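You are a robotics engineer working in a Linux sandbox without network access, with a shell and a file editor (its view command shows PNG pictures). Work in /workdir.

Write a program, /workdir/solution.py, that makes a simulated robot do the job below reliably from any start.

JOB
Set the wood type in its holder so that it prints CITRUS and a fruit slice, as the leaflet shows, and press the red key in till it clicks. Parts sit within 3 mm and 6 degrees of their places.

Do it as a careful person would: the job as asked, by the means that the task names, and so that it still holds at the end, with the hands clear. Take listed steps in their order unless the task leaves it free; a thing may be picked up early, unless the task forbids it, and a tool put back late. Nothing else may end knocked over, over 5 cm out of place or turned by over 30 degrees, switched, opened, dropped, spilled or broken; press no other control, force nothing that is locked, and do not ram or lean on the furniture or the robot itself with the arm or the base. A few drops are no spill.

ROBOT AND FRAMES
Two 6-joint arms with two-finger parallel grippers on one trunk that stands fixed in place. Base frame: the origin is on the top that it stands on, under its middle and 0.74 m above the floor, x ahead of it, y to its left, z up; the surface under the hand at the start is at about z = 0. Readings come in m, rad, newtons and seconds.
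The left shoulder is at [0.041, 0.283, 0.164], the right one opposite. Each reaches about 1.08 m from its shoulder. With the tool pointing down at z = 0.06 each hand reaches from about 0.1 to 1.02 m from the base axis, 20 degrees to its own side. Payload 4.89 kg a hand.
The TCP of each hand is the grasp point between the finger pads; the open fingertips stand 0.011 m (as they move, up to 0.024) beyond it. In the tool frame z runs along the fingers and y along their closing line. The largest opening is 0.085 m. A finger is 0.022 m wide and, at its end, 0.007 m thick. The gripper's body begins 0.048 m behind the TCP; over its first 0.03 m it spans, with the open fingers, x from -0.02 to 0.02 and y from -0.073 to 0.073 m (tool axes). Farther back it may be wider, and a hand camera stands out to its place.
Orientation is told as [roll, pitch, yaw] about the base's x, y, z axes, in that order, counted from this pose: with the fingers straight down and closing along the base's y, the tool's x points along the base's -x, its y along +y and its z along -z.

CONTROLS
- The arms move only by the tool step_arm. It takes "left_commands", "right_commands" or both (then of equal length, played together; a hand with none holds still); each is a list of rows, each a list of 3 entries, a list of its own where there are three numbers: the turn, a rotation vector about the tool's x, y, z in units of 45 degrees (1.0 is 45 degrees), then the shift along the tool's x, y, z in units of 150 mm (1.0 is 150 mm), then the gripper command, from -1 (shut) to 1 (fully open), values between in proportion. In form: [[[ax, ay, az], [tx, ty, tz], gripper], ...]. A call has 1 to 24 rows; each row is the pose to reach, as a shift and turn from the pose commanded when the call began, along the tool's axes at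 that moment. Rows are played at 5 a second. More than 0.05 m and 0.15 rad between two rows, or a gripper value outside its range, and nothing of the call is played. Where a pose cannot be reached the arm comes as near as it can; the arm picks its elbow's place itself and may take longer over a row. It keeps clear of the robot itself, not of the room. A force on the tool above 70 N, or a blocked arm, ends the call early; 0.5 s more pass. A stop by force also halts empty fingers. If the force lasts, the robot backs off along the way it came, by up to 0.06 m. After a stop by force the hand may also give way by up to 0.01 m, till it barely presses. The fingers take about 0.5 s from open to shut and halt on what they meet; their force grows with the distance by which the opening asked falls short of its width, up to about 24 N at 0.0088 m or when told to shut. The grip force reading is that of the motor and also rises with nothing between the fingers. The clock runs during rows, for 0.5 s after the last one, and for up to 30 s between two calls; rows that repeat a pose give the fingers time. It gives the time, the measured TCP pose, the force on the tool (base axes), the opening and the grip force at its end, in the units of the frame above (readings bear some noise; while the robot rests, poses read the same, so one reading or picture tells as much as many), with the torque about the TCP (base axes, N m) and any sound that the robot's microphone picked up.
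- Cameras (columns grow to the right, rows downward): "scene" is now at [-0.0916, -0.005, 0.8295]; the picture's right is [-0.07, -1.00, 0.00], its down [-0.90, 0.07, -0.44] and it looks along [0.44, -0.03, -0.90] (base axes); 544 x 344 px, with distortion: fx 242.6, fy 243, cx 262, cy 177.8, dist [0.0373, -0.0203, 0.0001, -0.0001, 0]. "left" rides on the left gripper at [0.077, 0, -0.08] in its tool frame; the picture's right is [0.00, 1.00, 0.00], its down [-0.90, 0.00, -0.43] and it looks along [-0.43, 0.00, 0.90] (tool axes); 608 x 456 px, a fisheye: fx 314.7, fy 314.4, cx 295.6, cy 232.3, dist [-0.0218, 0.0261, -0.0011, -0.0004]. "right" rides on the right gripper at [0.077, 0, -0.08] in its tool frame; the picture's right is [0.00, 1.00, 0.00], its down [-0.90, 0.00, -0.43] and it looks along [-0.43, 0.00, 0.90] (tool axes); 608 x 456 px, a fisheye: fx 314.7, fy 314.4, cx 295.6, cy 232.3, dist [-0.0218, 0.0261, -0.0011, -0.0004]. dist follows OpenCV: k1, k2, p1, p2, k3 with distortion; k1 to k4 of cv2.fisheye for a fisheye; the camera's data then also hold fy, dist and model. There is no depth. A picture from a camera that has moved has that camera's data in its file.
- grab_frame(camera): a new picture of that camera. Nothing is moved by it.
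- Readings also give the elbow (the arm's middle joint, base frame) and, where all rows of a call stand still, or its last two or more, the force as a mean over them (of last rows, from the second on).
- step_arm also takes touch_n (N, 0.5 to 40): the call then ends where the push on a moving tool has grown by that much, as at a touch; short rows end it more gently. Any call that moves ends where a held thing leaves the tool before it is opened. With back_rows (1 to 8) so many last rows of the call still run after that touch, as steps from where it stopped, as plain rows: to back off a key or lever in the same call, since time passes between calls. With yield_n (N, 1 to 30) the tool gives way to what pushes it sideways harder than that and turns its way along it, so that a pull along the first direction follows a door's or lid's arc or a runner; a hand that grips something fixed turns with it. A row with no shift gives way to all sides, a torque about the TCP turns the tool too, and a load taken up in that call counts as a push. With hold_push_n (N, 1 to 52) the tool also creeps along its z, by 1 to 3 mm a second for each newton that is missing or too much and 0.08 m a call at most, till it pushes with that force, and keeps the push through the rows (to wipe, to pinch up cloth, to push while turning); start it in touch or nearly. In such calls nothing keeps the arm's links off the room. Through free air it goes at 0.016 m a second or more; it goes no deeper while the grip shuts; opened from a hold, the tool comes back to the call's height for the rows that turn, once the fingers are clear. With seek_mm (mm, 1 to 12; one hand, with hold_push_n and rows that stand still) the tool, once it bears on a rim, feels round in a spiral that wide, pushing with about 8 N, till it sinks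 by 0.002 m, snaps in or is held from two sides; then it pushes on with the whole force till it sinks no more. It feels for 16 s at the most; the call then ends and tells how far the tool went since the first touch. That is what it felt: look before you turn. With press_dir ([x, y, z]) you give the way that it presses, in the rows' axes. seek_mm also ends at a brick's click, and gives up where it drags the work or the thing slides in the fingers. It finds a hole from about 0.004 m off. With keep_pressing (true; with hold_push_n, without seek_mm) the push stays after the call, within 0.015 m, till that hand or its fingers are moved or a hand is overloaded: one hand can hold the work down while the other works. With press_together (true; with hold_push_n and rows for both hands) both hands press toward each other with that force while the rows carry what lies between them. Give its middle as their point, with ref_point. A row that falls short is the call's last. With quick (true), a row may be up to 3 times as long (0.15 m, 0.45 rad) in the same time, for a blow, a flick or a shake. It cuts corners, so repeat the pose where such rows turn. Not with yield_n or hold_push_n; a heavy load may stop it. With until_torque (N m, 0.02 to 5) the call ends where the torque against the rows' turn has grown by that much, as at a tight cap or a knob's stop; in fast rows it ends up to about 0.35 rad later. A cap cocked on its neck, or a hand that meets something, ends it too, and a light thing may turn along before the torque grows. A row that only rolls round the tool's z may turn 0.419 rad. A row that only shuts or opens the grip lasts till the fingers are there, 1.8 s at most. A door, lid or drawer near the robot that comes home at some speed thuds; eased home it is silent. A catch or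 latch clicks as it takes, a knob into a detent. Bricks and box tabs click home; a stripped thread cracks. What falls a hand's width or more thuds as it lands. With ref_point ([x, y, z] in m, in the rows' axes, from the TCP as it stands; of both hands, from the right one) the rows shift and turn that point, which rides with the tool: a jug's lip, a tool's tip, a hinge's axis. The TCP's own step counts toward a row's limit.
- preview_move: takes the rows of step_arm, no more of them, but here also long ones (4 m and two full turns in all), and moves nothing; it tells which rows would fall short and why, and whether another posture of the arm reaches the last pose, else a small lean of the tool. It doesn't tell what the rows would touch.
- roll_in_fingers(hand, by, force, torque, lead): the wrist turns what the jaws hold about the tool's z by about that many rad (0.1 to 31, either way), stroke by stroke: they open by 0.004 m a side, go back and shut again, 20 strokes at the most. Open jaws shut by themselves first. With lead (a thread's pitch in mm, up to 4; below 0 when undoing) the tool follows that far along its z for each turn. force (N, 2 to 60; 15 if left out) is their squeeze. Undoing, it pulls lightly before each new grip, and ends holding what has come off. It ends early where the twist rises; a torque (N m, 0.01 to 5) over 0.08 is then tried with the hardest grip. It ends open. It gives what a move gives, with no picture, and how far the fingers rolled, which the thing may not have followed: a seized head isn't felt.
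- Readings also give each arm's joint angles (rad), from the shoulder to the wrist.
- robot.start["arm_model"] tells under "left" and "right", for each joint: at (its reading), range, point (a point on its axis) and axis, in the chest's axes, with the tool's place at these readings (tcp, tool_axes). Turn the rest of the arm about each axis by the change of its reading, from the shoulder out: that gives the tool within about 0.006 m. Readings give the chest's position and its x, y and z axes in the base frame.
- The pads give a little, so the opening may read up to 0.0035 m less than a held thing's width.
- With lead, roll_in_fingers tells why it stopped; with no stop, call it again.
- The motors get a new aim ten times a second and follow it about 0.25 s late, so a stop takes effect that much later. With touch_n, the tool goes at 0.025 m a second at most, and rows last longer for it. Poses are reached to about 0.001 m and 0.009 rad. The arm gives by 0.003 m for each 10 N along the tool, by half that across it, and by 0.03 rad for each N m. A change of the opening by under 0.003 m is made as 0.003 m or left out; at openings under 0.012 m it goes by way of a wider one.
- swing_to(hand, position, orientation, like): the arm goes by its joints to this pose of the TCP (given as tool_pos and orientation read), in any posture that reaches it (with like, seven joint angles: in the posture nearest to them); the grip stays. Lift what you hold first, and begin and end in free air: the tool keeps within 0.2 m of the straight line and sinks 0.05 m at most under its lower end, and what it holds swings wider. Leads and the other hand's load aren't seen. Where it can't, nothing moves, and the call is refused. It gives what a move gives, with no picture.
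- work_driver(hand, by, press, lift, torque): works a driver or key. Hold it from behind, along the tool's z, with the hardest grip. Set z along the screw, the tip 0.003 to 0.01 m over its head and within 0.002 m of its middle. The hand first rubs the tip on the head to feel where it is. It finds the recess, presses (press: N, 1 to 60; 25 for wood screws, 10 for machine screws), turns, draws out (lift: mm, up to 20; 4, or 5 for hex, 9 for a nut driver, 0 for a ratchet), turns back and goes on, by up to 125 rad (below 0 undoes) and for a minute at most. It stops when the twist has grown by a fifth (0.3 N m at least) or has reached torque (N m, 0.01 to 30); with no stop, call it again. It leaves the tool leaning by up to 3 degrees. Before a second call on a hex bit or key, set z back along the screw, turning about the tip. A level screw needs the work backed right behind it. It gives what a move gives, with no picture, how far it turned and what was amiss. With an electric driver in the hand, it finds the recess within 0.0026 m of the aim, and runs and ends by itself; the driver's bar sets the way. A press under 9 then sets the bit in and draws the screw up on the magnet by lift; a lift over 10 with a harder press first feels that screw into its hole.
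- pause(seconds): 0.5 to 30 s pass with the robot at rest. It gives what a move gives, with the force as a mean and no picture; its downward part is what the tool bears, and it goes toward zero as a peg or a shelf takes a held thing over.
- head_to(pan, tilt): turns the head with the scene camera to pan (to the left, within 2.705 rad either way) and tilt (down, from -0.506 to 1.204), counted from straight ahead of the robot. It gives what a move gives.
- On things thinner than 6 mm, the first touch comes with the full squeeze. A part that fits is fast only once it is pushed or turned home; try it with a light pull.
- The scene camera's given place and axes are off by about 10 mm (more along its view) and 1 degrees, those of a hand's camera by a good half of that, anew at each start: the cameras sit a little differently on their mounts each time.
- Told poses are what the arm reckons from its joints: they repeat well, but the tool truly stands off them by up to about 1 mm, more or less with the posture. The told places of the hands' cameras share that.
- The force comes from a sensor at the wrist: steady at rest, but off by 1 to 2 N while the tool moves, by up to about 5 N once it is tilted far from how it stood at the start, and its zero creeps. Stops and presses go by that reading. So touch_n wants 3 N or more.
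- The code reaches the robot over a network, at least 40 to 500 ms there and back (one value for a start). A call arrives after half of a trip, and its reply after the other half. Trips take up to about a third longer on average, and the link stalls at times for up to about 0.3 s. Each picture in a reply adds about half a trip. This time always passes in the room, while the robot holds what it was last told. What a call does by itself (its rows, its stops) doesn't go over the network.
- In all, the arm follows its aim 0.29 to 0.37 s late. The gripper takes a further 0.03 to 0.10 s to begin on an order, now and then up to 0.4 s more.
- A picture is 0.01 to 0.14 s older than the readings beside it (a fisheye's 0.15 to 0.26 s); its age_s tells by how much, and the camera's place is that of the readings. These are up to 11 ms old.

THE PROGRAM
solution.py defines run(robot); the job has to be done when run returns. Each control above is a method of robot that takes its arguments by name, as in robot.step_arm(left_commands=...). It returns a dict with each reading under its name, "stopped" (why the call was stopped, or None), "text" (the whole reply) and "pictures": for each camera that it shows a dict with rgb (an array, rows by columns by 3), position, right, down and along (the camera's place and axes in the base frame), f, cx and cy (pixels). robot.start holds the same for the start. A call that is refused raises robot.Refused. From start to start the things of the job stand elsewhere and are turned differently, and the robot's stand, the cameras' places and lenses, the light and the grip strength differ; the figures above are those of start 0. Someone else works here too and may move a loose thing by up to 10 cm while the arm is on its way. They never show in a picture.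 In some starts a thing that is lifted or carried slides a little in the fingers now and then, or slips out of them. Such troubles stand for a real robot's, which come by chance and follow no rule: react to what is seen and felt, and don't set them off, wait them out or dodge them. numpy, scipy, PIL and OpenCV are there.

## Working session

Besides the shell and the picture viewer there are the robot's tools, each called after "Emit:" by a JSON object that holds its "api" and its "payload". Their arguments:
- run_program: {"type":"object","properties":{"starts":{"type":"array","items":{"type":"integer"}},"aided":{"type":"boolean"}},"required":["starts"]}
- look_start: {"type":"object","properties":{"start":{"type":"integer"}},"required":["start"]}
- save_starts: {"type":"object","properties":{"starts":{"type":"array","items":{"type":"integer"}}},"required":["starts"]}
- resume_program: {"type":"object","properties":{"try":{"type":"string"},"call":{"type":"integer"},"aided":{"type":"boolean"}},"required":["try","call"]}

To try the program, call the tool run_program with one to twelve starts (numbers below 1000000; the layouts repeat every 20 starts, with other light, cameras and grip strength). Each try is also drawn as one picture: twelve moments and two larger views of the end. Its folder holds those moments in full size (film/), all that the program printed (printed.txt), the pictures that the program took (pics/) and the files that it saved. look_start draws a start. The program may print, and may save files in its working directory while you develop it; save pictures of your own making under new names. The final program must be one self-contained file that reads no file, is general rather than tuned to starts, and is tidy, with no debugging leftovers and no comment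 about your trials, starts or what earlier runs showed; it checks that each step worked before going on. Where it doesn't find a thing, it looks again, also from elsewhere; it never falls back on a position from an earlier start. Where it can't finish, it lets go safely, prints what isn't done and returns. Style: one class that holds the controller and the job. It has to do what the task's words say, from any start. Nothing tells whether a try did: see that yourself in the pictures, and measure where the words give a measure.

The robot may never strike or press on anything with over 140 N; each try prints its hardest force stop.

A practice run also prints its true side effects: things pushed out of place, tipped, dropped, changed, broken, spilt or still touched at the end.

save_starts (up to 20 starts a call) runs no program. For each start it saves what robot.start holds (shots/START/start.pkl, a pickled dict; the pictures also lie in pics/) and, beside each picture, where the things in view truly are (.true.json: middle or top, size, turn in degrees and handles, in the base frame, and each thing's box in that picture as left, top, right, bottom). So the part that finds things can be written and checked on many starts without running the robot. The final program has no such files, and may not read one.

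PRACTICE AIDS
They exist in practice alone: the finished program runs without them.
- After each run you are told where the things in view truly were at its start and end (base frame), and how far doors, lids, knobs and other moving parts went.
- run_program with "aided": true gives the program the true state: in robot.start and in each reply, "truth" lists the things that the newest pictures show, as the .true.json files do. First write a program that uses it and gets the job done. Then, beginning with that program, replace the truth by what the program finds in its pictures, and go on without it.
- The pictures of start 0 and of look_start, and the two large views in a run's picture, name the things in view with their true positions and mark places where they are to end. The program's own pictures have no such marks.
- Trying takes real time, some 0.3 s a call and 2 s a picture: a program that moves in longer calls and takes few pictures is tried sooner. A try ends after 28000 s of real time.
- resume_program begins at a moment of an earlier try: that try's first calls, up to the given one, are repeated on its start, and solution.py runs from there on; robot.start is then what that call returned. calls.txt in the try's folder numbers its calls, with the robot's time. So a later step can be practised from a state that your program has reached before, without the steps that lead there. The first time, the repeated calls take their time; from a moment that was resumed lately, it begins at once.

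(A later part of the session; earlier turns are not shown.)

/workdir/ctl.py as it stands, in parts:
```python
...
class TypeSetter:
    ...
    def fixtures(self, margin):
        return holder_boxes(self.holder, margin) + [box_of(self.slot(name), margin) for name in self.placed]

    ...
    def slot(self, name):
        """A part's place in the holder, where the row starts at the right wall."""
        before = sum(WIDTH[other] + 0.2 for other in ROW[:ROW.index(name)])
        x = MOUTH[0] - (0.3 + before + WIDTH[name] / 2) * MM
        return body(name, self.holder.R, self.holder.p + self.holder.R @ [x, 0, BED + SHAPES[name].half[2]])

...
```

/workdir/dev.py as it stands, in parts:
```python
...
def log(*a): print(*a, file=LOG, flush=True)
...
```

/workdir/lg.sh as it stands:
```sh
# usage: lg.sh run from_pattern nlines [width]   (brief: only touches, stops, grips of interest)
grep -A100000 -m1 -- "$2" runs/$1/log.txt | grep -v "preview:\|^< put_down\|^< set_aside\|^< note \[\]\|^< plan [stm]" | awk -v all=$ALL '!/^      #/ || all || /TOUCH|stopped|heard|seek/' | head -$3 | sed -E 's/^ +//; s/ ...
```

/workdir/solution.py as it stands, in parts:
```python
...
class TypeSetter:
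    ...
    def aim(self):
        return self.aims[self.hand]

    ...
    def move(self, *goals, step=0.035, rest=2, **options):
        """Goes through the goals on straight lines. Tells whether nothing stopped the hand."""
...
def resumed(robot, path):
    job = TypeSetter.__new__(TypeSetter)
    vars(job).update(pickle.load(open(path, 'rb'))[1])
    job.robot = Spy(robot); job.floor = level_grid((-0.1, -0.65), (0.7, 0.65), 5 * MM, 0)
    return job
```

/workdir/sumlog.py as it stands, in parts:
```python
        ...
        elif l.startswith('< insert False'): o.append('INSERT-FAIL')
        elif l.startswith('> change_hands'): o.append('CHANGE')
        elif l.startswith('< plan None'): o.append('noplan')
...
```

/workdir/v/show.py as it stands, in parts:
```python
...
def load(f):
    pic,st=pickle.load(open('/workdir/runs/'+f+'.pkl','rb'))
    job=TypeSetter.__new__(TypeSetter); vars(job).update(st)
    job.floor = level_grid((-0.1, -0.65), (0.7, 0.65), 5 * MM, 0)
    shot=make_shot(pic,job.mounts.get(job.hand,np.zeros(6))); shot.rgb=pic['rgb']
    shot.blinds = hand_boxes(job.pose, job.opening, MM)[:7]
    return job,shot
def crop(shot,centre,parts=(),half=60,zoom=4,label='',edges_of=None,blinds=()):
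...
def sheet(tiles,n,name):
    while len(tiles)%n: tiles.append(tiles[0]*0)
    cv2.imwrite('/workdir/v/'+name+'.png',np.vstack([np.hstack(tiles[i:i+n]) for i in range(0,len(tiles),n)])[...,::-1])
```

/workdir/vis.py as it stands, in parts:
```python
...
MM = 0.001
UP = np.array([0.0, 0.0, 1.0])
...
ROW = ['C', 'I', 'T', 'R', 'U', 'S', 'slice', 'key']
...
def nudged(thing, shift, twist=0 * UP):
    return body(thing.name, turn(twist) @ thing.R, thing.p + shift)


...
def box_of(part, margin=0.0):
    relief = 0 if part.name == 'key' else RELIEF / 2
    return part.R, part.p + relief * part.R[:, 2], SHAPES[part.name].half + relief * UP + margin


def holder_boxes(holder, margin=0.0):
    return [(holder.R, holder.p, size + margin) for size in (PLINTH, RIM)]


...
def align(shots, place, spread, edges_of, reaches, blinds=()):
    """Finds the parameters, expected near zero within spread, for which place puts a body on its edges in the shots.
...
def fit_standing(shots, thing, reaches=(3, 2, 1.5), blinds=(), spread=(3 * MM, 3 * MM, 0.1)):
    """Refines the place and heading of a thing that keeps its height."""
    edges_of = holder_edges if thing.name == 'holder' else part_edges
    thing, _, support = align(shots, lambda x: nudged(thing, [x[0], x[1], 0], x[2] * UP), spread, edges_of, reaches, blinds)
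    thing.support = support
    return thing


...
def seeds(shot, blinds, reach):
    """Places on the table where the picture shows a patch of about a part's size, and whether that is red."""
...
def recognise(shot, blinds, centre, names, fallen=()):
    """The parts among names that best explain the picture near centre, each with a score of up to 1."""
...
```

```bash
cd /workdir && ALL=1 sh lg.sh 021_start36 "> change_hands" 40 130 | grep -v "^#1[2-9][0-9] r"; cd v; cat > a5.py <<'E'
from show import *
import glob,re
T=[]
L=open('/workdir/runs/021_start36/log.txt').read().split('\n')
i=next(k for k,l in enumerate(L) if l.startswith('> change_hands'))
a=[l.split()[3] for l in L[:i] if l.startswith('< look')]; b=[l.split()[3] for l in L[i:] if l.startswith('< look')]
print(a,b)
for f in ['021_start39/s133','021_start39/s136','021_start36/'+a[-1],'021_start36/'+a[-6],'021_start36/'+b[0],'021_start36/'+b[1]]:
    job,shot=load(f); t=np.ascontiguousarray(shot.rgb); cv2.putText(t,f[4:],(5,20),0,0.6,(255,0,0),2); T.append(t)
sheet(T,3,'a5')
job,shot=load('021_start39/s133'); print(job.pose, [np.round(c*1000) for c,r in seeds(shot,job.fixtures(1.5*MM),0.15)])
for f in recognise(shot,job.fixtures(1.5*MM),np.array([.099,-.025,.016]),['S','R','E']): print(f.name,f.p,f.score,f.support)
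E
python3 a5.py
```

```text
> change_hands
#182 l n24 [469.6,574.7,398.0] [0.3,-0.3,38.5] o85.3 F[0.2,-0.5,-0.2]   
#183 l n8 [480.0,287.3,397.2] [0.3,0.3,0.2] o85.3 F[0.2,-0.6,-0.3]   
#184 l n14 [287.2,-135.2,395.6] [0.2,0.2,0.2] o85.3 F[0.8,-0.2,0.0]   
#185 l n13 [331.2,1.5,196.3] [0.1,14.2,0.2] o85.3 F[0.2,-1.3,-0.8]   
< look shot s186
#187 l n10 [285.6,-145.8,99.7] [-0.1,0.1,0.1] o85.3 F[0.0,-0.6,0.5]   
< look shot s188
#189 l n9 [285.6,-145.8,99.6] [0.1,0.0,45.8] o85.3 F[0.3,-0.8,0.0]   
< look shot s190
#191 l n9 [285.5,-146.3,99.4] [0.2,0.0,89.7] o85.3 F[0.1,-0.6,-0.3]   
< look shot s192
#193 l n21 [285.4,-146.3,100.0] [0.1,0.0,-34.3] o85.3 F[-0.4,-0.2,0.2]   
< look shot s194
#195 l n11 [285.4,-146.3,99.8] [0.1,0.0,-90.0] o85.3 F[0.3,-0.6,0.0]   
< look shot s196
#197 l n19 [300.0,-100.6,200.7] [0.1,14.4,0.1] o85.3 F[-0.1,-1.4,-0.9]   
< look shot s198
#199 l n8 [286.3,-146.6,100.1] [0.0,0.3,0.2] o85.3 F[0.1,-1.1,0.0]   
< look shot s200
#201 l n9 [286.2,-146.6,100.0] [0.0,0.0,45.8] o85.3 F[0.2,-0.6,-0.3]   
< look shot s202
#203 l n9 [286.3,-146.6,99.9] [0.0,0.0,89.7] o85.3 F[0.7,-1.3,0.1]   
< look shot s204
#205 l n21 [286.2,-146.6,99.6] [-0.1,0.0,-34.5] o85.3 F[0.0,-0.5,0.4]   
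< look shot s206
#207 l n11 [286.2,-146.8,100.3] [-0.1,0.0,-90.0] o85.3 F[-0.1,-0.9,-0.1]   
< look shot s208
#209 l n19 [299.4,99.3,199.8] [0.0,14.2,0.0] o85.3 F[-0.1,-1.7,-0.6]   
< look shot s210
#211 l n6 [379.6,-0.4,200.0] [0.0,14.2,0.0] o85.3 F[-1.0,-1.4,-0.9]   
< look shot s212
#213 l n10 [286.0,-146.6,100.0] [0.0,-0.1,0.1] o85.3 F[-0.3,-0.9,0.1]   
< look shot s214
#215 l n9 [286.0,-146.6,100.0] [0.0,-0.1,45.8] o85.3 F[-0.1,-1.3,-0.2]   
< look shot s216
#217 l n9 [286.0,-146.6,99.9] [0.1,-0.1,90.0] o85.3 F[0.1,-1.1,-0.1]   
['s006', 's008', 's010', 's012', 's014', 's016', 's018', 's021', 's024', 's027', 's030', 's033', 's036', 's040', 's058', 's061', 's076', 's079', 's088', 's092', 's101', 's104', 's107', 's110', 's113', 's116', 's119', 's122', 's125', 's128', 's131', 's134', 's137', 's141', 's144', 's147', 's150', 's153', 's156', 's159', 's162', 's165', 's168', 's171', 's174', 's177'] ['s186', 's188', 's190', 's192', 's194', 's196', 's198', 's200', 's202', 's204', 's206', 's208', 's210', 's212', 's214', 's216', 's218', 's220', 's222', 's224']
[ 0.1022 -0.0252  0.0881  0.002   0.      0.014 ] [array([ 99., -36.,  16.])]
```

View /workdir/v/a5.png

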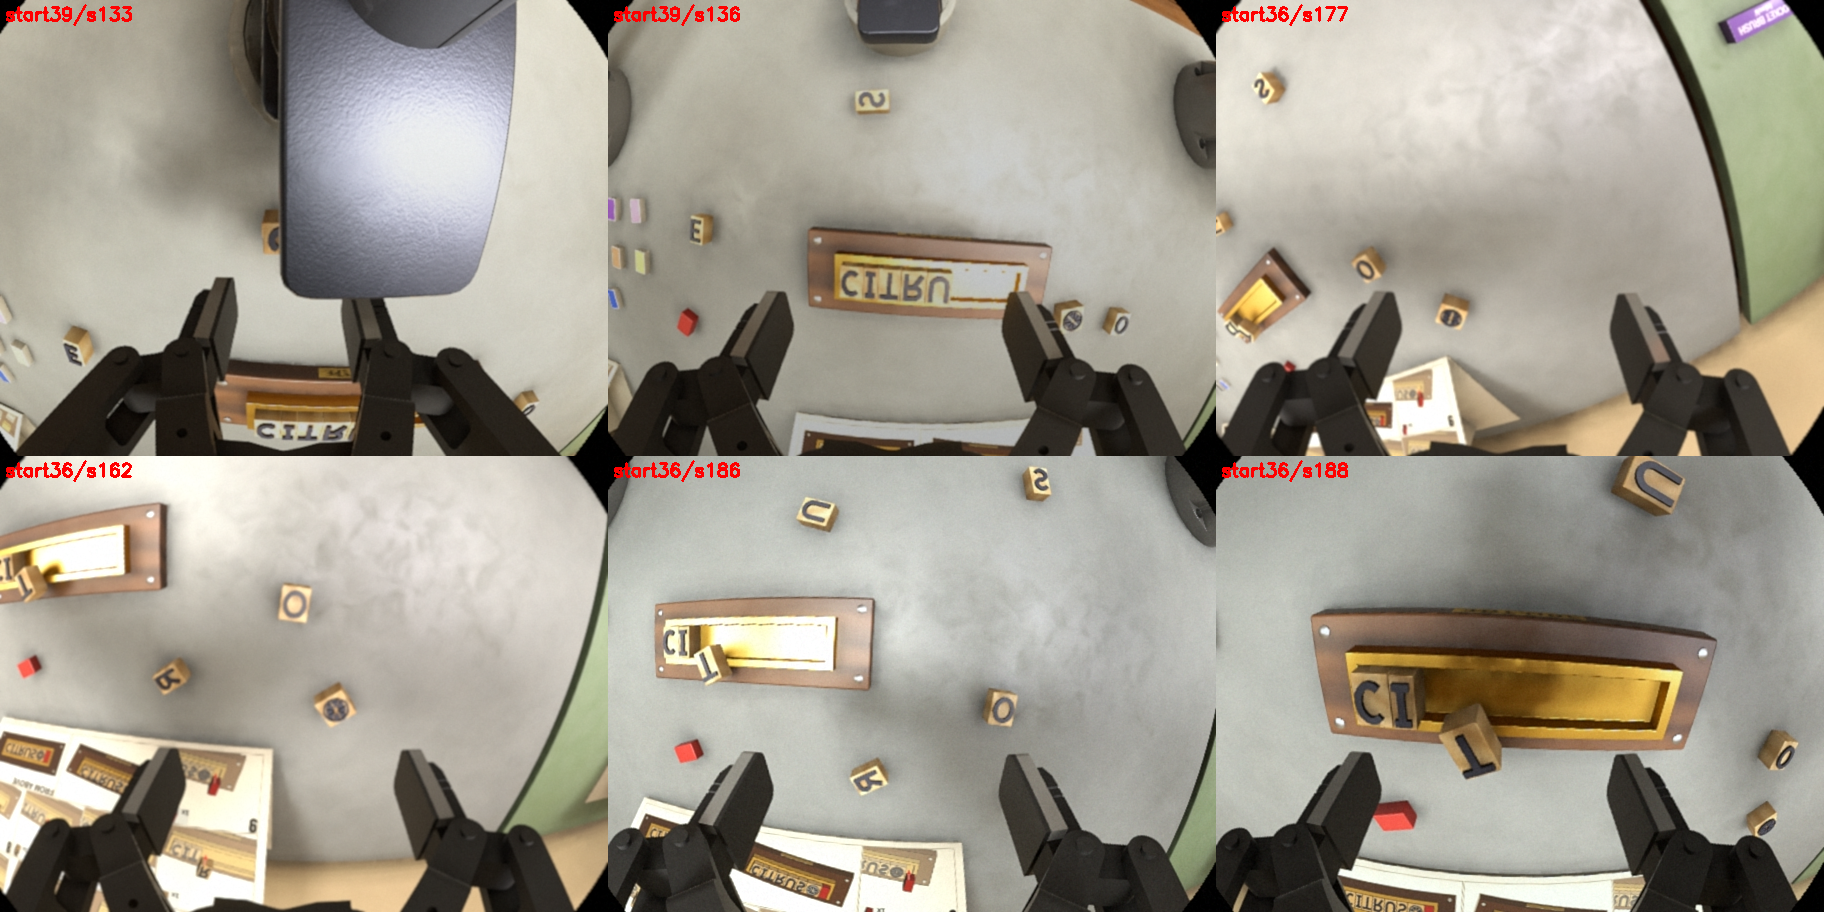

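```bash
cd /workdir/v && cat > a6.py <<'E'
from show import *
import glob,re
T=[]
for d in sorted(glob.glob('/workdir/runs/02[01]_*')):
    L=open(d+'/log.txt').read().split('\n')
    if not any('snap' in l for l in L): continue
    s=[l.split()[3] for l in L if l.startswith('< look')][-1]
    job,shot=load(d[14:]+'/'+s)
    H=fit_standing([shot],job.holder,blinds=job.fixtures(2*MM)[2:]); job.holder=H
    o=[]
    for n in ROW:
        sl=job.slot(n)
        b,x,su=align([shot], lambda x: nudged(sl, sl.R @ [x[0], x[1], 0], x[2] * UP), [3 * MM, MM, 0.03], sign_edges if n!='key' else block_edges, (5, 3, 1.5), [box_of(job.slot('slice')),holder_boxes(H)[1]] if n=='key' else [])
        o.append('%s %.1f'%(n[0],x[0]*1000))
    k=[i for i,l in enumerate(L) if 'snap' in l][0]
    print(d[-2:],*o,'su%.2f'%su,re.findall(r"\{[^}]*\}",L[k]))
    if len(T)<3: T.append(crop(shot,job.slot('key').p,[job.slot('key')],half=50,zoom=5))
sheet(T,3,'a6')
E
python3 a6.py; cd ..; ALL=1 sh lg.sh 021_start37 "> press_key" 9 150; python3 - <<'E'
import cv2
im=cv2.imread('/workdir/start0/pics/000_scene.png'); print(im.shape)
E
ls /workdir/start0/pics /workdir/start0
```

```text
22 C 0.4 I 0.8 T 0.8 R 0.6 U 0.5 S 0.5 s 0.5 k 0.3 su0.89 ["{'touch_n': 4}"]
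23 C 0.2 I 0.6 T 0.5 R 0.4 U 0.4 S 0.4 s 0.4 k -1.2 su0.56 ["{'hold_push_n': 24}"]
26 C 0.5 I 0.9 T 0.8 R 0.7 U 0.6 S 0.5 s 0.6 k 0.7 su0.83 ["{'hold_push_n': 24}"]
27 C 0.4 I 0.8 T 0.8 R 0.8 U 0.8 S 0.7 s 0.7 k 0.5 su1.00 ["{'touch_n': 8}"]
29 C 0.3 I 0.7 T 0.7 R 0.7 U 0.6 S 0.5 s 0.6 k -1.1 su0.64 ["{'hold_push_n': 24}"]
30 C 0.1 I 0.6 T 0.6 R 0.5 U 0.5 S 0.5 s 0.6 k -0.9 su0.97 ["{'hold_push_n': 24}"]
31 C 0.4 I 0.8 T 0.7 R 0.6 U 0.6 S 0.4 s 0.5 k -0.2 su0.86 ["{'hold_push_n': 12}"]
32 C 0.1 I 0.5 T 0.5 R 0.4 U 0.4 S 0.3 s 0.3 k -0.6 su0.78 ["{'hold_push_n': 24}"]
33 C 0.4 I 0.8 T 0.7 R 0.7 U 0.6 S 0.6 s 0.5 k -1.1 su0.74 ["{'hold_push_n': 12}"]
34 C 0.3 I 0.8 T 0.8 R 0.7 U 0.7 S 0.5 s 0.5 k -0.9 su0.86 ["{'hold_push_n': 24}"]
35 C 0.5 I 1.0 T 0.9 R 0.7 U 0.8 S 0.5 s 0.6 k -2.4 su0.87 ["{'hold_push_n': 12}"]
37 C 0.4 I 0.8 T 0.8 R 0.8 U 0.8 S 0.8 s 0.8 k -1.4 su0.63 ["{'hold_push_n': 12}"]
40 C 0.3 I 0.8 T 0.8 R 0.8 U 0.8 S 0.6 s 0.7 k 0.4 su0.98 ["{'hold_push_n': 12}"]
> press_key
#372 r n3 [273.5,91.2,88.5] [0.0,-0.1,94.2] o0.0 F[-0.8,-0.4,-0.5]   
#373 r n2 [273.6,89.2,76.9] [0.0,0.0,94.2] o0.0 F[-0.8,-0.4,-0.4]   
#374 r n10 [273.9,89.7,70.0] [0.0,0.0,94.2] o0.0 F[-0.8,-0.5,0.4] t4  TOUCH 
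#375 r n9 [273.8,89.9,66.5] [0.0,0.0,94.1] o0.0 F[-2.2,-2.2,11.2] {'hold_push_n': 12}  [('heard','snap')]
#376 r n4 [273.8,89.9,83.9] [0.0,-0.1,94.2] o0.0 F[-0.8,-0.4,0.3]   
#377 r n3 [273.6,89.7,87.9] [0.0,-0.1,94.2] o0.0 F[-0.2,0.0,-0.3]   
< press_key None 
< set_part None 
(344, 544, 3)
/workdir/start0:
pics

/workdir/start0/pics:
000_left.json
000_left.png
000_right.json
000_right.png
000_scene.json
000_scene.png
```

View /workdir/runs/021_start37/film.png

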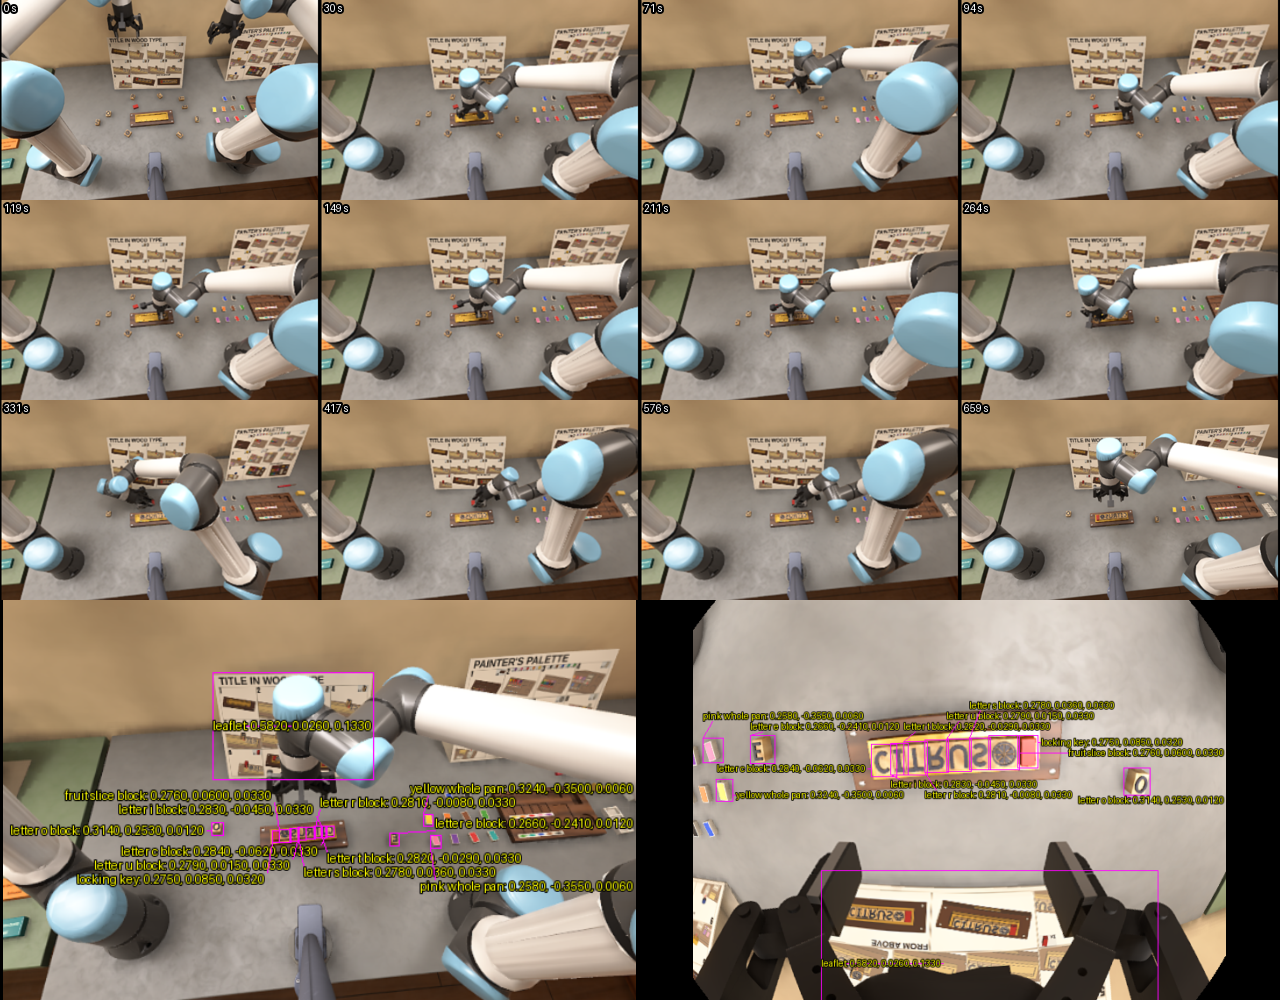

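```bash
cd /workdir && grep -E "^ +#(206|26[2-7]) " runs/021_start37/log.txt | sed -E 's/^ +//' | cut -c1-330; grep -h "seek_mm" runs/02[01]_*/log.txt | sed -E "s/.*hand\): //; s/\[\('the right tool went since the first touch', //" | sed -E 's/\[-?0.*//' | sort | uniq -c; sed -n 260,268p runs/021_start37/calls.txt | cut -c1-250; ALL=1 sh lg.sh 021_start37 "set_part key" 400 190 | grep "pick_up [tms]\|> put_down\|insert" 
```

```text
#206 t362.1 r n2 [273.4, 90.1, 55.8] [0.0, 0.1, -85.8] o29.9 F[-0.6, -0.1, 0.6] T[0.01, -0.09, 0.04] {'hold_push_n': 8, 'seek_mm': 3} stopped in row 2 (right hand): it sank and bears again, or is held from two sides [('the right tool went since the first touch', [-0.0003, -0.0008, -0.0093])]
#262 t465.3 r n2 [274.0, 88.6, 56.1] [-0.3, -0.6, -86.4] o29.9 F[-0.4, 0.1, 0.1] T[-0.04, -0.05, 0.01] {'hold_push_n': 8, 'seek_mm': 3} stopped in row 2 (right hand): it sank and bears again, or is held from two sides [('the right tool went since the first touch', [0.0003, -0.0021, -0.009])]
#263 t466.7 r n3 [274.2, 88.7, 56.1] [-0.2, -0.6, -86.4] o29.9 F[-0.5, 0.3, -0.3] T[-0.03, -0.08, 0.01]   
#264 t468.2 r n4 [274.3, 88.8, 56.1] [-0.2, -0.6, -86.4] o29.9 F[-0.2, 0.2, 0.0] T[-0.02, -0.07, 0.02] {'touch_n': 8} stopped in row 4 (right hand): TOUCH 
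#265 t469.6 r n3 [274.2, 88.8, 56.1] [-0.2, -0.6, -86.4] o29.9 F[0.0, 0.3, -0.4] T[-0.02, -0.03, 0.01]   
#266 t471.4 r n5 [274.0, 88.6, 88.2] [-0.2, -0.6, -86.4] o29.9 F[-0.6, -0.3, -0.8] T[0.04, -0.1, 0.01]   
      1       #590 t744.1 r n2 [243.4, -18.4, 55.9] [-1.2, -0.1, 83.6] o30.1 F[-1.0, -9.2, 9.3] T
     42 it sank and bears again, or is held from two sides 
260 454.7 s step_arm
261 456.1 s step_arm
262 465.3 s step_arm
263 466.7 s step_arm
264 468.2 s step_arm
265 469.6 s step_arm
266 471.4 s step_arm
267 471.5 s preview_move
268 477.1 s step_arm
> pick_up move key@[357.5,103.6,8.0]/[-18.6,90.0,0.0] pose [357.5,103.6,28.8] [0.0,0.0,-71.0] open 34
> put_down key@[380.0,-0.0,8.0]/[90.0,90.0,0.0]
> pick_up tip key@[378.9,0.6,8.0]/[89.7,90.0,0.0] pose [379.0,-14.4,28.1] [-0.0,-35.0,90.0] open 44
> put_down key@[380.0,-0.0,10.0]/[0.0,0.0,-90.0]
> pick_up set key@[379.8,1.3,10.0]/[0.0,0.0,90.4] pose [379.9,-3.7,35.1] [0.0,0.0,90.0] open 44
> insert key
< insert False 
> put_down key@[380.0,-0.0,10.0]/[-180.0,-0.0,-90.2]
> pick_up tip key@[380.0,-0.4,10.0]/[180.0,0.0,-89.7] pose [380.1,-17.5,28.1] [0.0,-35.0,90.0] open 44
> put_down key@[380.0,-0.0,8.0]/[90.0,-90.0,0.0]
> pick_up tip key@[379.8,1.2,8.0]/[90.6,-90.0,0.0] pose [379.9,-13.9,28.1] [0.0,-35.0,91.0] open 44
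> put_down key@[380.0,-0.0,10.0]/[0.0,0.0,90.0]
> pick_up set key@[379.8,1.6,10.0]/[0.0,0.0,90.4] pose [379.8,-3.4,35.1] [-0.0,-0.0,90.0] open 44
> insert key
< insert False 
> put_down key@[380.0,-0.0,10.0]/[-180.0,0.0,-90.0]
> pick_up tip key@[379.6,-0.1,10.0]/[180.0,0.0,-89.7] pose [379.7,-17.2,28.1] [0.0,-35.0,90.0] open 44
> put_down key@[380.0,-0.0,8.0]/[90.0,-90.0,0.0]
> pick_up tip key@[379.9,1.4,8.0]/[90.5,-90.0,0.0] pose [380.0,-13.6,28.1] [-0.0,-35.0,91.0] open 44
> put_down key@[380.0,-0.0,10.0]/[0.0,-0.0,90.0]
> pick_up set key@[379.6,1.1,10.0]/[0.0,0.0,-89.9] pose [379.6,6.1,35.1] [-0.0,0.0,90.0] open 44
> insert key
< insert False 
> put_down key@[380.0,-0.0,10.0]/[-180.0,0.0,90.1]
> pick_up tip key@[379.6,0.0,10.0]/[180.0,0.0,90.7] pose [379.9,-17.0,28.1] [-0.0,-35.0,91.0] open 44
> put_down key@[380.0,-0.0,8.0]/[90.0,90.0,0.0]
> pick_up tip key@[379.9,1.6,8.0]/[89.5,90.0,0.0] pose [380.0,-13.4,28.1] [-0.0,-35.0,91.0] open 44
> put_down key@[380.0,-0.0,10.0]/[0.0,-0.0,-90.0]
> pick_up set key@[379.6,1.7,10.0]/[0.0,0.0,-89.5] pose [379.6,6.7,35.1] [0.0,-0.0,91.0] open 44
> insert key
< insert True 
```

```bash
cd /workdir && for s in 020_start28 020_start22 020_start23 020_start26 020_start27 021_start29 021_start30 021_start31 021_start32 021_start33 021_start34 021_start35 021_start40; do echo "== $s $(grep -m1 '< find_holder' runs/$s/log.txt | grep -o 'holder@[^ ]* [^ ]*')"; ALL=1 sh lg.sh $s "set_part key" 900 190 | awk '/^> pick_up set/{g=$4} /^> insert/{p=1; printf "%s ", g} p&&/t8|seek/{match($0,/\[[^]]*\] \[[^]]*\]/); x=substr($0,RSTART,RLENGTH); if(/seek/) printf "SEEK "; if(/snap/) printf "SNAP "; last=x} /^< insert/{print last, $3; last=""; p=0}'; done
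```

```text
== 020_start28 holder@[235.8, -98.8,
key@[340.3,-18.5,10.0]/[0.0,0.0,-89.8]  False
key@[340.6,-2.1,10.0]/[0.0,0.0,-90.1] [244.5,-19.3,55.9] [0.0,0.0,83.7] False
key@[340.4,-19.4,10.0]/[0.0,0.0,-90.0]  False
key@[340.3,-1.6,10.0]/[0.0,0.0,-89.7]  False
key@[340.1,-3.3,10.0]/[0.0,0.0,-89.9] [244.1,-20.6,56.7] [0.1,0.6,83.8] False
key@[340.7,-19.0,10.0]/[0.0,0.0,-90.0] SEEK [243.5,-18.4,55.8] [-1.1,-0.2,83.6] False
== 020_start22 holder@[236.6, 50.1,
key@[340.1,-0.4,10.0]/[0.0,0.0,-91.1] [234.2,127.5,64.6] [0.3,-1.7,91.6] True
== 020_start23 holder@[254.7, 66.8,
key@[359.5,60.1,10.0]/[0.0,0.0,-90.5] [248.1,144.4,74.7] [-0.2,-0.7,95.1] False
key@[340.7,-1.6,10.0]/[0.0,0.0,-89.6] [246.7,146.7,60.6] [-0.2,-0.2,95.3] True
== 020_start26 holder@[283.1, -0.5,
key@[359.8,100.8,10.0]/[0.0,0.0,-90.8]  False
key@[360.2,19.6,10.0]/[0.0,0.0,-90.3] [277.8,77.9,75.0] [-0.3,0.0,93.6] False
key@[360.4,18.0,10.0]/[0.0,0.0,-89.9]  False
key@[360.3,18.5,10.0]/[0.0,0.0,-90.6] [278.2,77.6,73.7] [-0.1,-0.4,93.8] False
key@[359.8,18.6,10.0]/[0.0,0.0,-90.2] [277.1,78.1,63.5] [0.0,-0.1,93.9] True
== 020_start27 holder@[307.1, -0.9,
key@[199.9,0.2,10.0]/[0.0,0.0,90.1]  False
key@[380.0,-81.7,10.0]/[0.0,0.0,-90.4] SNAP [314.1,78.5,56.3] [0.2,-1.0,84.9] True
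== 021_start29 holder@[213.3, 78.3,
key@[319.8,0.7,10.0]/[0.0,0.0,-90.2] [203.8,157.6,60.4] [0.0,-0.2,96.7] True
== 021_start30 holder@[264.6, 37.1,
key@[380.1,0.2,10.0]/[0.0,0.0,-89.9] [264.0,117.2,61.4] [0.1,0.3,90.4] True
== 021_start31 holder@[246.3, -70.0,
key@[340.6,20.3,10.0]/[0.0,0.0,-90.4] SEEK [243.7,9.3,55.8] [-0.3,0.0,92.1] False
key@[340.2,20.6,10.0]/[0.0,0.0,-90.2] [243.9,9.9,61.1] [0.2,-0.1,91.6] True
== 021_start32 holder@[229.2, 57.7,
key@[340.2,0.1,10.0]/[0.0,0.0,-90.7] [231.7,137.6,61.4] [0.1,-0.4,87.6] True
== 021_start33 holder@[225.6, -93.0,
key@[320.4,0.5,10.0]/[0.0,0.0,-89.7] [230.7,-13.2,56.1] [-0.1,0.1,86.3] False
key@[320.0,0.5,10.0]/[0.0,0.0,-89.6] [230.6,-12.6,60.7] [-0.2,-0.1,86.2] True
== 021_start34 holder@[296.7, -38.3,
key@[380.9,100.4,10.0]/[0.0,0.0,-89.6] [302.3,42.0,56.3] [0.1,-0.2,86.1] False
key@[220.2,60.8,10.0]/[0.0,0.0,-89.9] [301.8,42.1,60.6] [-0.2,-0.1,86.5] True
== 021_start35 holder@[248.9, -77.2,
key@[339.9,0.3,10.0]/[0.0,0.0,-89.8] [253.9,3.0,60.7] [0.1,0.1,86.7] True
== 021_start40 holder@[280.0, -78.6,
key@[359.3,19.4,10.0]/[0.0,0.0,89.4] [274.2,0.9,56.2] [-0.1,-0.1,94.4] False
key@[360.1,20.3,10.0]/[0.0,0.0,89.9] SEEK [274.6,-0.3,58.1] [0.5,-0.3,94.1] True
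```

```bash
cd /workdir && ls runs/021_start37/s3[56]*.pkl; grep -n "look shot s3[56]\|pick_up set key@.379.6, 1.7\|#36[0-5] " runs/021_start37/log.txt | cut -c1-140; cp solution.py keep_021.py; cat >> solution.py <<'E'

def run(robot):
    job = resumed(robot, '/workdir/runs/021_start37/s359.pkl')
    job.reply = robot.start; job.openings['right'] = 0; job.aims['right'] = job.pose
    base = job.aim.copy()
    for dy in (0, -0.7, -1.4, -2.1, -2.8, 0.7, 0):
        log('dy', dy)
        job.move(np.r_[base[:2], 0.0635, base[3:]], step=0.003)
        job.move(np.r_[base[0], base[1] + dy * MM, 0.0635, base[3:]], step=0.003)
        job.move(np.r_[base[0], base[1] + dy * MM, 0.054, base[3:]], step=0.001, touch_n=4)
        job.move(np.r_[job.aim[:2], 0.0635, base[3:]], step=0.001, touch_n=3)
E
```

```text
runs/021_start37/s351.pkl
runs/021_start37/s359.pkl
488:< look shot s351 cpu0.0
498:< look shot s359 cpu0.0
500:> pick_up set key@[379.6, 1.7, 10.0]/[0.0, 0.0, -89.5] pose [379.6, 6.7, 35.1] [0.0, -0.0, 91.0] open 44
501:      #360 t623.2 r n4 [380.3, 7.1, 46.6] [0.3, 0.0, 90.2] o43.9 F[-0.4, -0.1, 0.3] T[0.01, -0.08, 0.04]   
502:      #361 t624.8 r n4 [380.1, 6.6, 35.2] [-0.2, 0.1, 90.7] o43.9 F[-1.0, -0.1, 0.0] T[0.01, -0.15, 0.02] {'touch_n': 5}  
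503:      #362 t626.4 r n3 [380.2, 6.7, 35.3] [-0.2, 0.1, 90.7] o29.9 F[-1.3, -0.2, -0.5] T[0.02, -0.2, 0.03]   
504:      #363 t628.4 r n6 [380.1, 6.6, 87.8] [-0.2, 0.1, 90.7] o29.9 F[-1.2, -0.7, -0.3] T[0.1, -0.17, 0.02]   
507:      #364 t630.3 r n6 [273.3, 91.1, 87.9] [0.0, 0.0, 94.2] o29.9 F[-1.3, -0.5, 0.1] T[0.06, -0.21, 0.01]   
508:      #365 t631.5 r n2 [273.6, 91.1, 82.4] [0.0, 0.0, 94.2] o29.9 F[-0.7, 0.2, 0.5] T[-0.02, -0.11, 0.02]   
```

Emit:
{"api": "resume_program", "payload": {"try": "021_start37", "call": 365}}

```text
start 37: the program ran to its end; ended at 678 s after 28 calls; force stops 0; side effects: type key is still touched; picture: runs/022_start37/film.png
truly, at the start (base frame, m): letter c block middle [0.427, -0.041, 0.012], turned 123.0 degrees; letter i block middle [0.344, -0.183, 0.012], turned -175.0 degrees; letter t block middle [0.402, -0.17, 0.012], turned 3.0 degrees; letter r block middle [0.422, 0.122, 0.012], turned -106.0 degrees; letter u block middle [0.179, -0.135, 0.012], turned -47.0 degrees; letter s block middle [0.263, 0.307, 0.012], turned -94.0 degrees; fruit slice block middle [0.196, 0.138, 0.012], turned 58.0 degrees; locking key middle [0.358, 0.103, 0.008], turned 25.0 degrees; leaflet middle [0.582, 0.026, 0.133], turned -90.0 degrees; blue whole pan middle [0.395, -0.427, 0.006], turned -79.0 degrees; black whole pan middle [0.399, -0.481, 0.006], turned -88.0 degrees; yellow whole pan middle [0.324, -0.35, 0.006], turned -94.0 degrees; orange whole pan middle [0.328, -0.404, 0.006], turned -94.0 degrees; brown whole pan middle [0.331, -0.458, 0.006], turned -80.0 degrees; green whole pan middle [0.335, -0.512, 0.006], turned -87.0 degrees; letter e block middle [0.266, -0.241, 0.012], turned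 -93.0 degrees
truly, at the end (base frame, m): letter c block middle [0.284, -0.062, 0.033], turned -86.0 degrees; letter i block middle [0.283, -0.045, 0.033], turned 94.0 degrees; letter t block middle [0.282, -0.029, 0.033], turned -86.0 degrees; letter r block middle [0.281, -0.008, 0.033], turned -86.0 degrees; letter u block middle [0.279, 0.015, 0.033], turned -86.0 degrees; letter s block middle [0.278, 0.036, 0.033], turned 94.0 degrees; fruit slice block middle [0.276, 0.06, 0.033], turned -176.0 degrees; locking key middle [0.275, 0.085, 0.038], turned -86.0 degrees; letter o block middle [0.314, 0.253, 0.012], turned -91.0 degrees; leaflet middle [0.582, 0.026, 0.133], turned -90.0 degrees; letter e block middle [0.266, -0.241, 0.012], turned -93.0 degrees; yellow whole pan middle [0.324, -0.35, 0.006], turned -94.0 degrees; pink whole pan middle [0.258, -0.355, 0.006], turned -84.0 degrees
truly, parts that move: white card box inner wall turns from 90 (shut) to 0 (open) degrees: -0 at the start, -0 to -0 on the way, -0 at the end
```

```bash
cd /workdir && cat runs/022_start37/log.txt | sed -E 's/^ +//; s/ T\[[^]]*\]//; s/stopped in row [0-9]+ \((right|left) hand\)://; s/, /,/g; s/ t[0-9.]+ r / /' | cut -c1-120
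```

```text
dy 0
#1 n9 [273.3,91.4,64.0] [0.0,0.0,94.2] o29.9 F[-1.6,0.0,1.6]   
#2 n3 [273.3,91.4,64.0] [0.0,0.0,94.2] o29.9 F[-1.4,0.3,1.8]   
#3 n12 [273.6,90.6,62.4] [0.0,-0.1,94.2] o29.9 F[-0.9,-0.3,0.7] {'touch_n': 4}  TOUCH 
#4 n4 [273.8,90.5,63.3] [0.0,0.0,94.2] o29.9 F[-0.7,-0.7,-0.7] {'touch_n': 3}  
dy -0.7
#5 n3 [273.8,90.5,63.3] [0.0,0.0,94.2] o29.9 F[-0.9,-0.8,-0.5]   
#6 n3 [273.8,90.5,63.4] [0.0,0.0,94.2] o29.9 F[-0.8,-0.5,-0.5]   
#7 n12 [273.7,90.8,62.7] [0.0,-0.1,94.2] o29.9 F[-1.3,0.1,-0.4] {'touch_n': 4}  TOUCH 
#8 n3 [273.5,90.8,63.8] [0.0,0.0,94.2] o29.9 F[-1.1,-0.5,-0.7] {'touch_n': 3}  
dy -1.4
#9 n3 [273.5,90.8,63.9] [0.0,0.0,94.2] o29.9 F[-1.0,-0.4,-0.6]   
#10 n3 [273.6,89.9,63.9] [0.0,-0.1,94.2] o29.9 F[-0.7,1.1,0.7]   
#11 n12 [273.5,90.0,62.6] [0.0,0.0,94.2] o29.9 F[-0.3,0.4,0.5] {'touch_n': 4}  TOUCH 
#12 n3 [273.9,89.9,63.1] [0.0,0.0,94.2] o29.9 F[-0.6,-0.3,-0.8] {'touch_n': 3}  
dy -2.1
#13 n3 [273.7,90.7,64.1] [0.0,0.0,94.2] o29.9 F[-1.0,-1.7,-0.1]   
#14 n3 [273.6,88.9,62.9] [0.0,-0.1,94.2] o29.9 F[-0.8,1.0,0.2]   
#15 n12 [273.7,89.0,56.2] [0.0,0.0,94.2] o29.9 F[-0.5,-0.3,0.6] {'touch_n': 4}  TOUCH 
#16 n10 [273.6,89.2,63.4] [0.0,0.0,94.2] o29.9 F[-0.2,-0.3,-0.2] {'touch_n': 3}  
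dy -2.8
#17 n3 [273.7,91.0,63.5] [0.0,0.1,94.2] o29.9 F[-0.6,-1.7,1.0]   
#18 n3 [273.3,88.7,63.7] [0.0,-0.1,94.2] o29.9 F[-0.9,0.9,0.4]   
#19 n12 [273.7,88.9,56.4] [0.0,0.0,94.2] o29.9 F[-0.4,0.0,0.7] {'touch_n': 4}  TOUCH 
#20 n10 [273.5,89.1,63.4] [0.0,-0.1,94.2] o29.9 F[-1.1,0.2,-0.1] {'touch_n': 3}  
dy 0.7
#21 n3 [273.6,90.9,63.6] [0.0,0.1,94.2] o29.9 F[-0.7,-2.1,0.5]   
#22 n3 [273.5,91.4,63.7] [0.0,0.1,94.2] o29.9 F[-0.9,-3.1,0.5]   
#23 n12 [273.6,91.4,62.6] [0.0,0.0,94.2] o29.9 F[-0.9,-0.6,-1.1] {'touch_n': 4}  TOUCH 
#24 n3 [273.5,91.3,63.0] [0.0,0.0,94.2] o29.9 F[-0.7,-0.2,-1.9] {'touch_n': 3}  
dy 0
#25 n3 [273.5,91.3,63.0] [0.0,0.0,94.2] o29.9 F[-0.9,-0.3,-1.6]   
#26 n3 [273.5,91.3,63.0] [0.0,0.0,94.2] o29.9 F[-1.0,-0.3,-1.5]   
#27 n12 [273.5,91.3,62.8] [0.0,0.0,94.2] o29.9 F[-0.9,-0.1,-1.0] {'touch_n': 4}  TOUCH 
#28 n3 [273.5,91.3,63.5] [0.0,0.0,94.2] o29.9 F[-0.9,-0.3,-1.3] {'touch_n': 3}  
```

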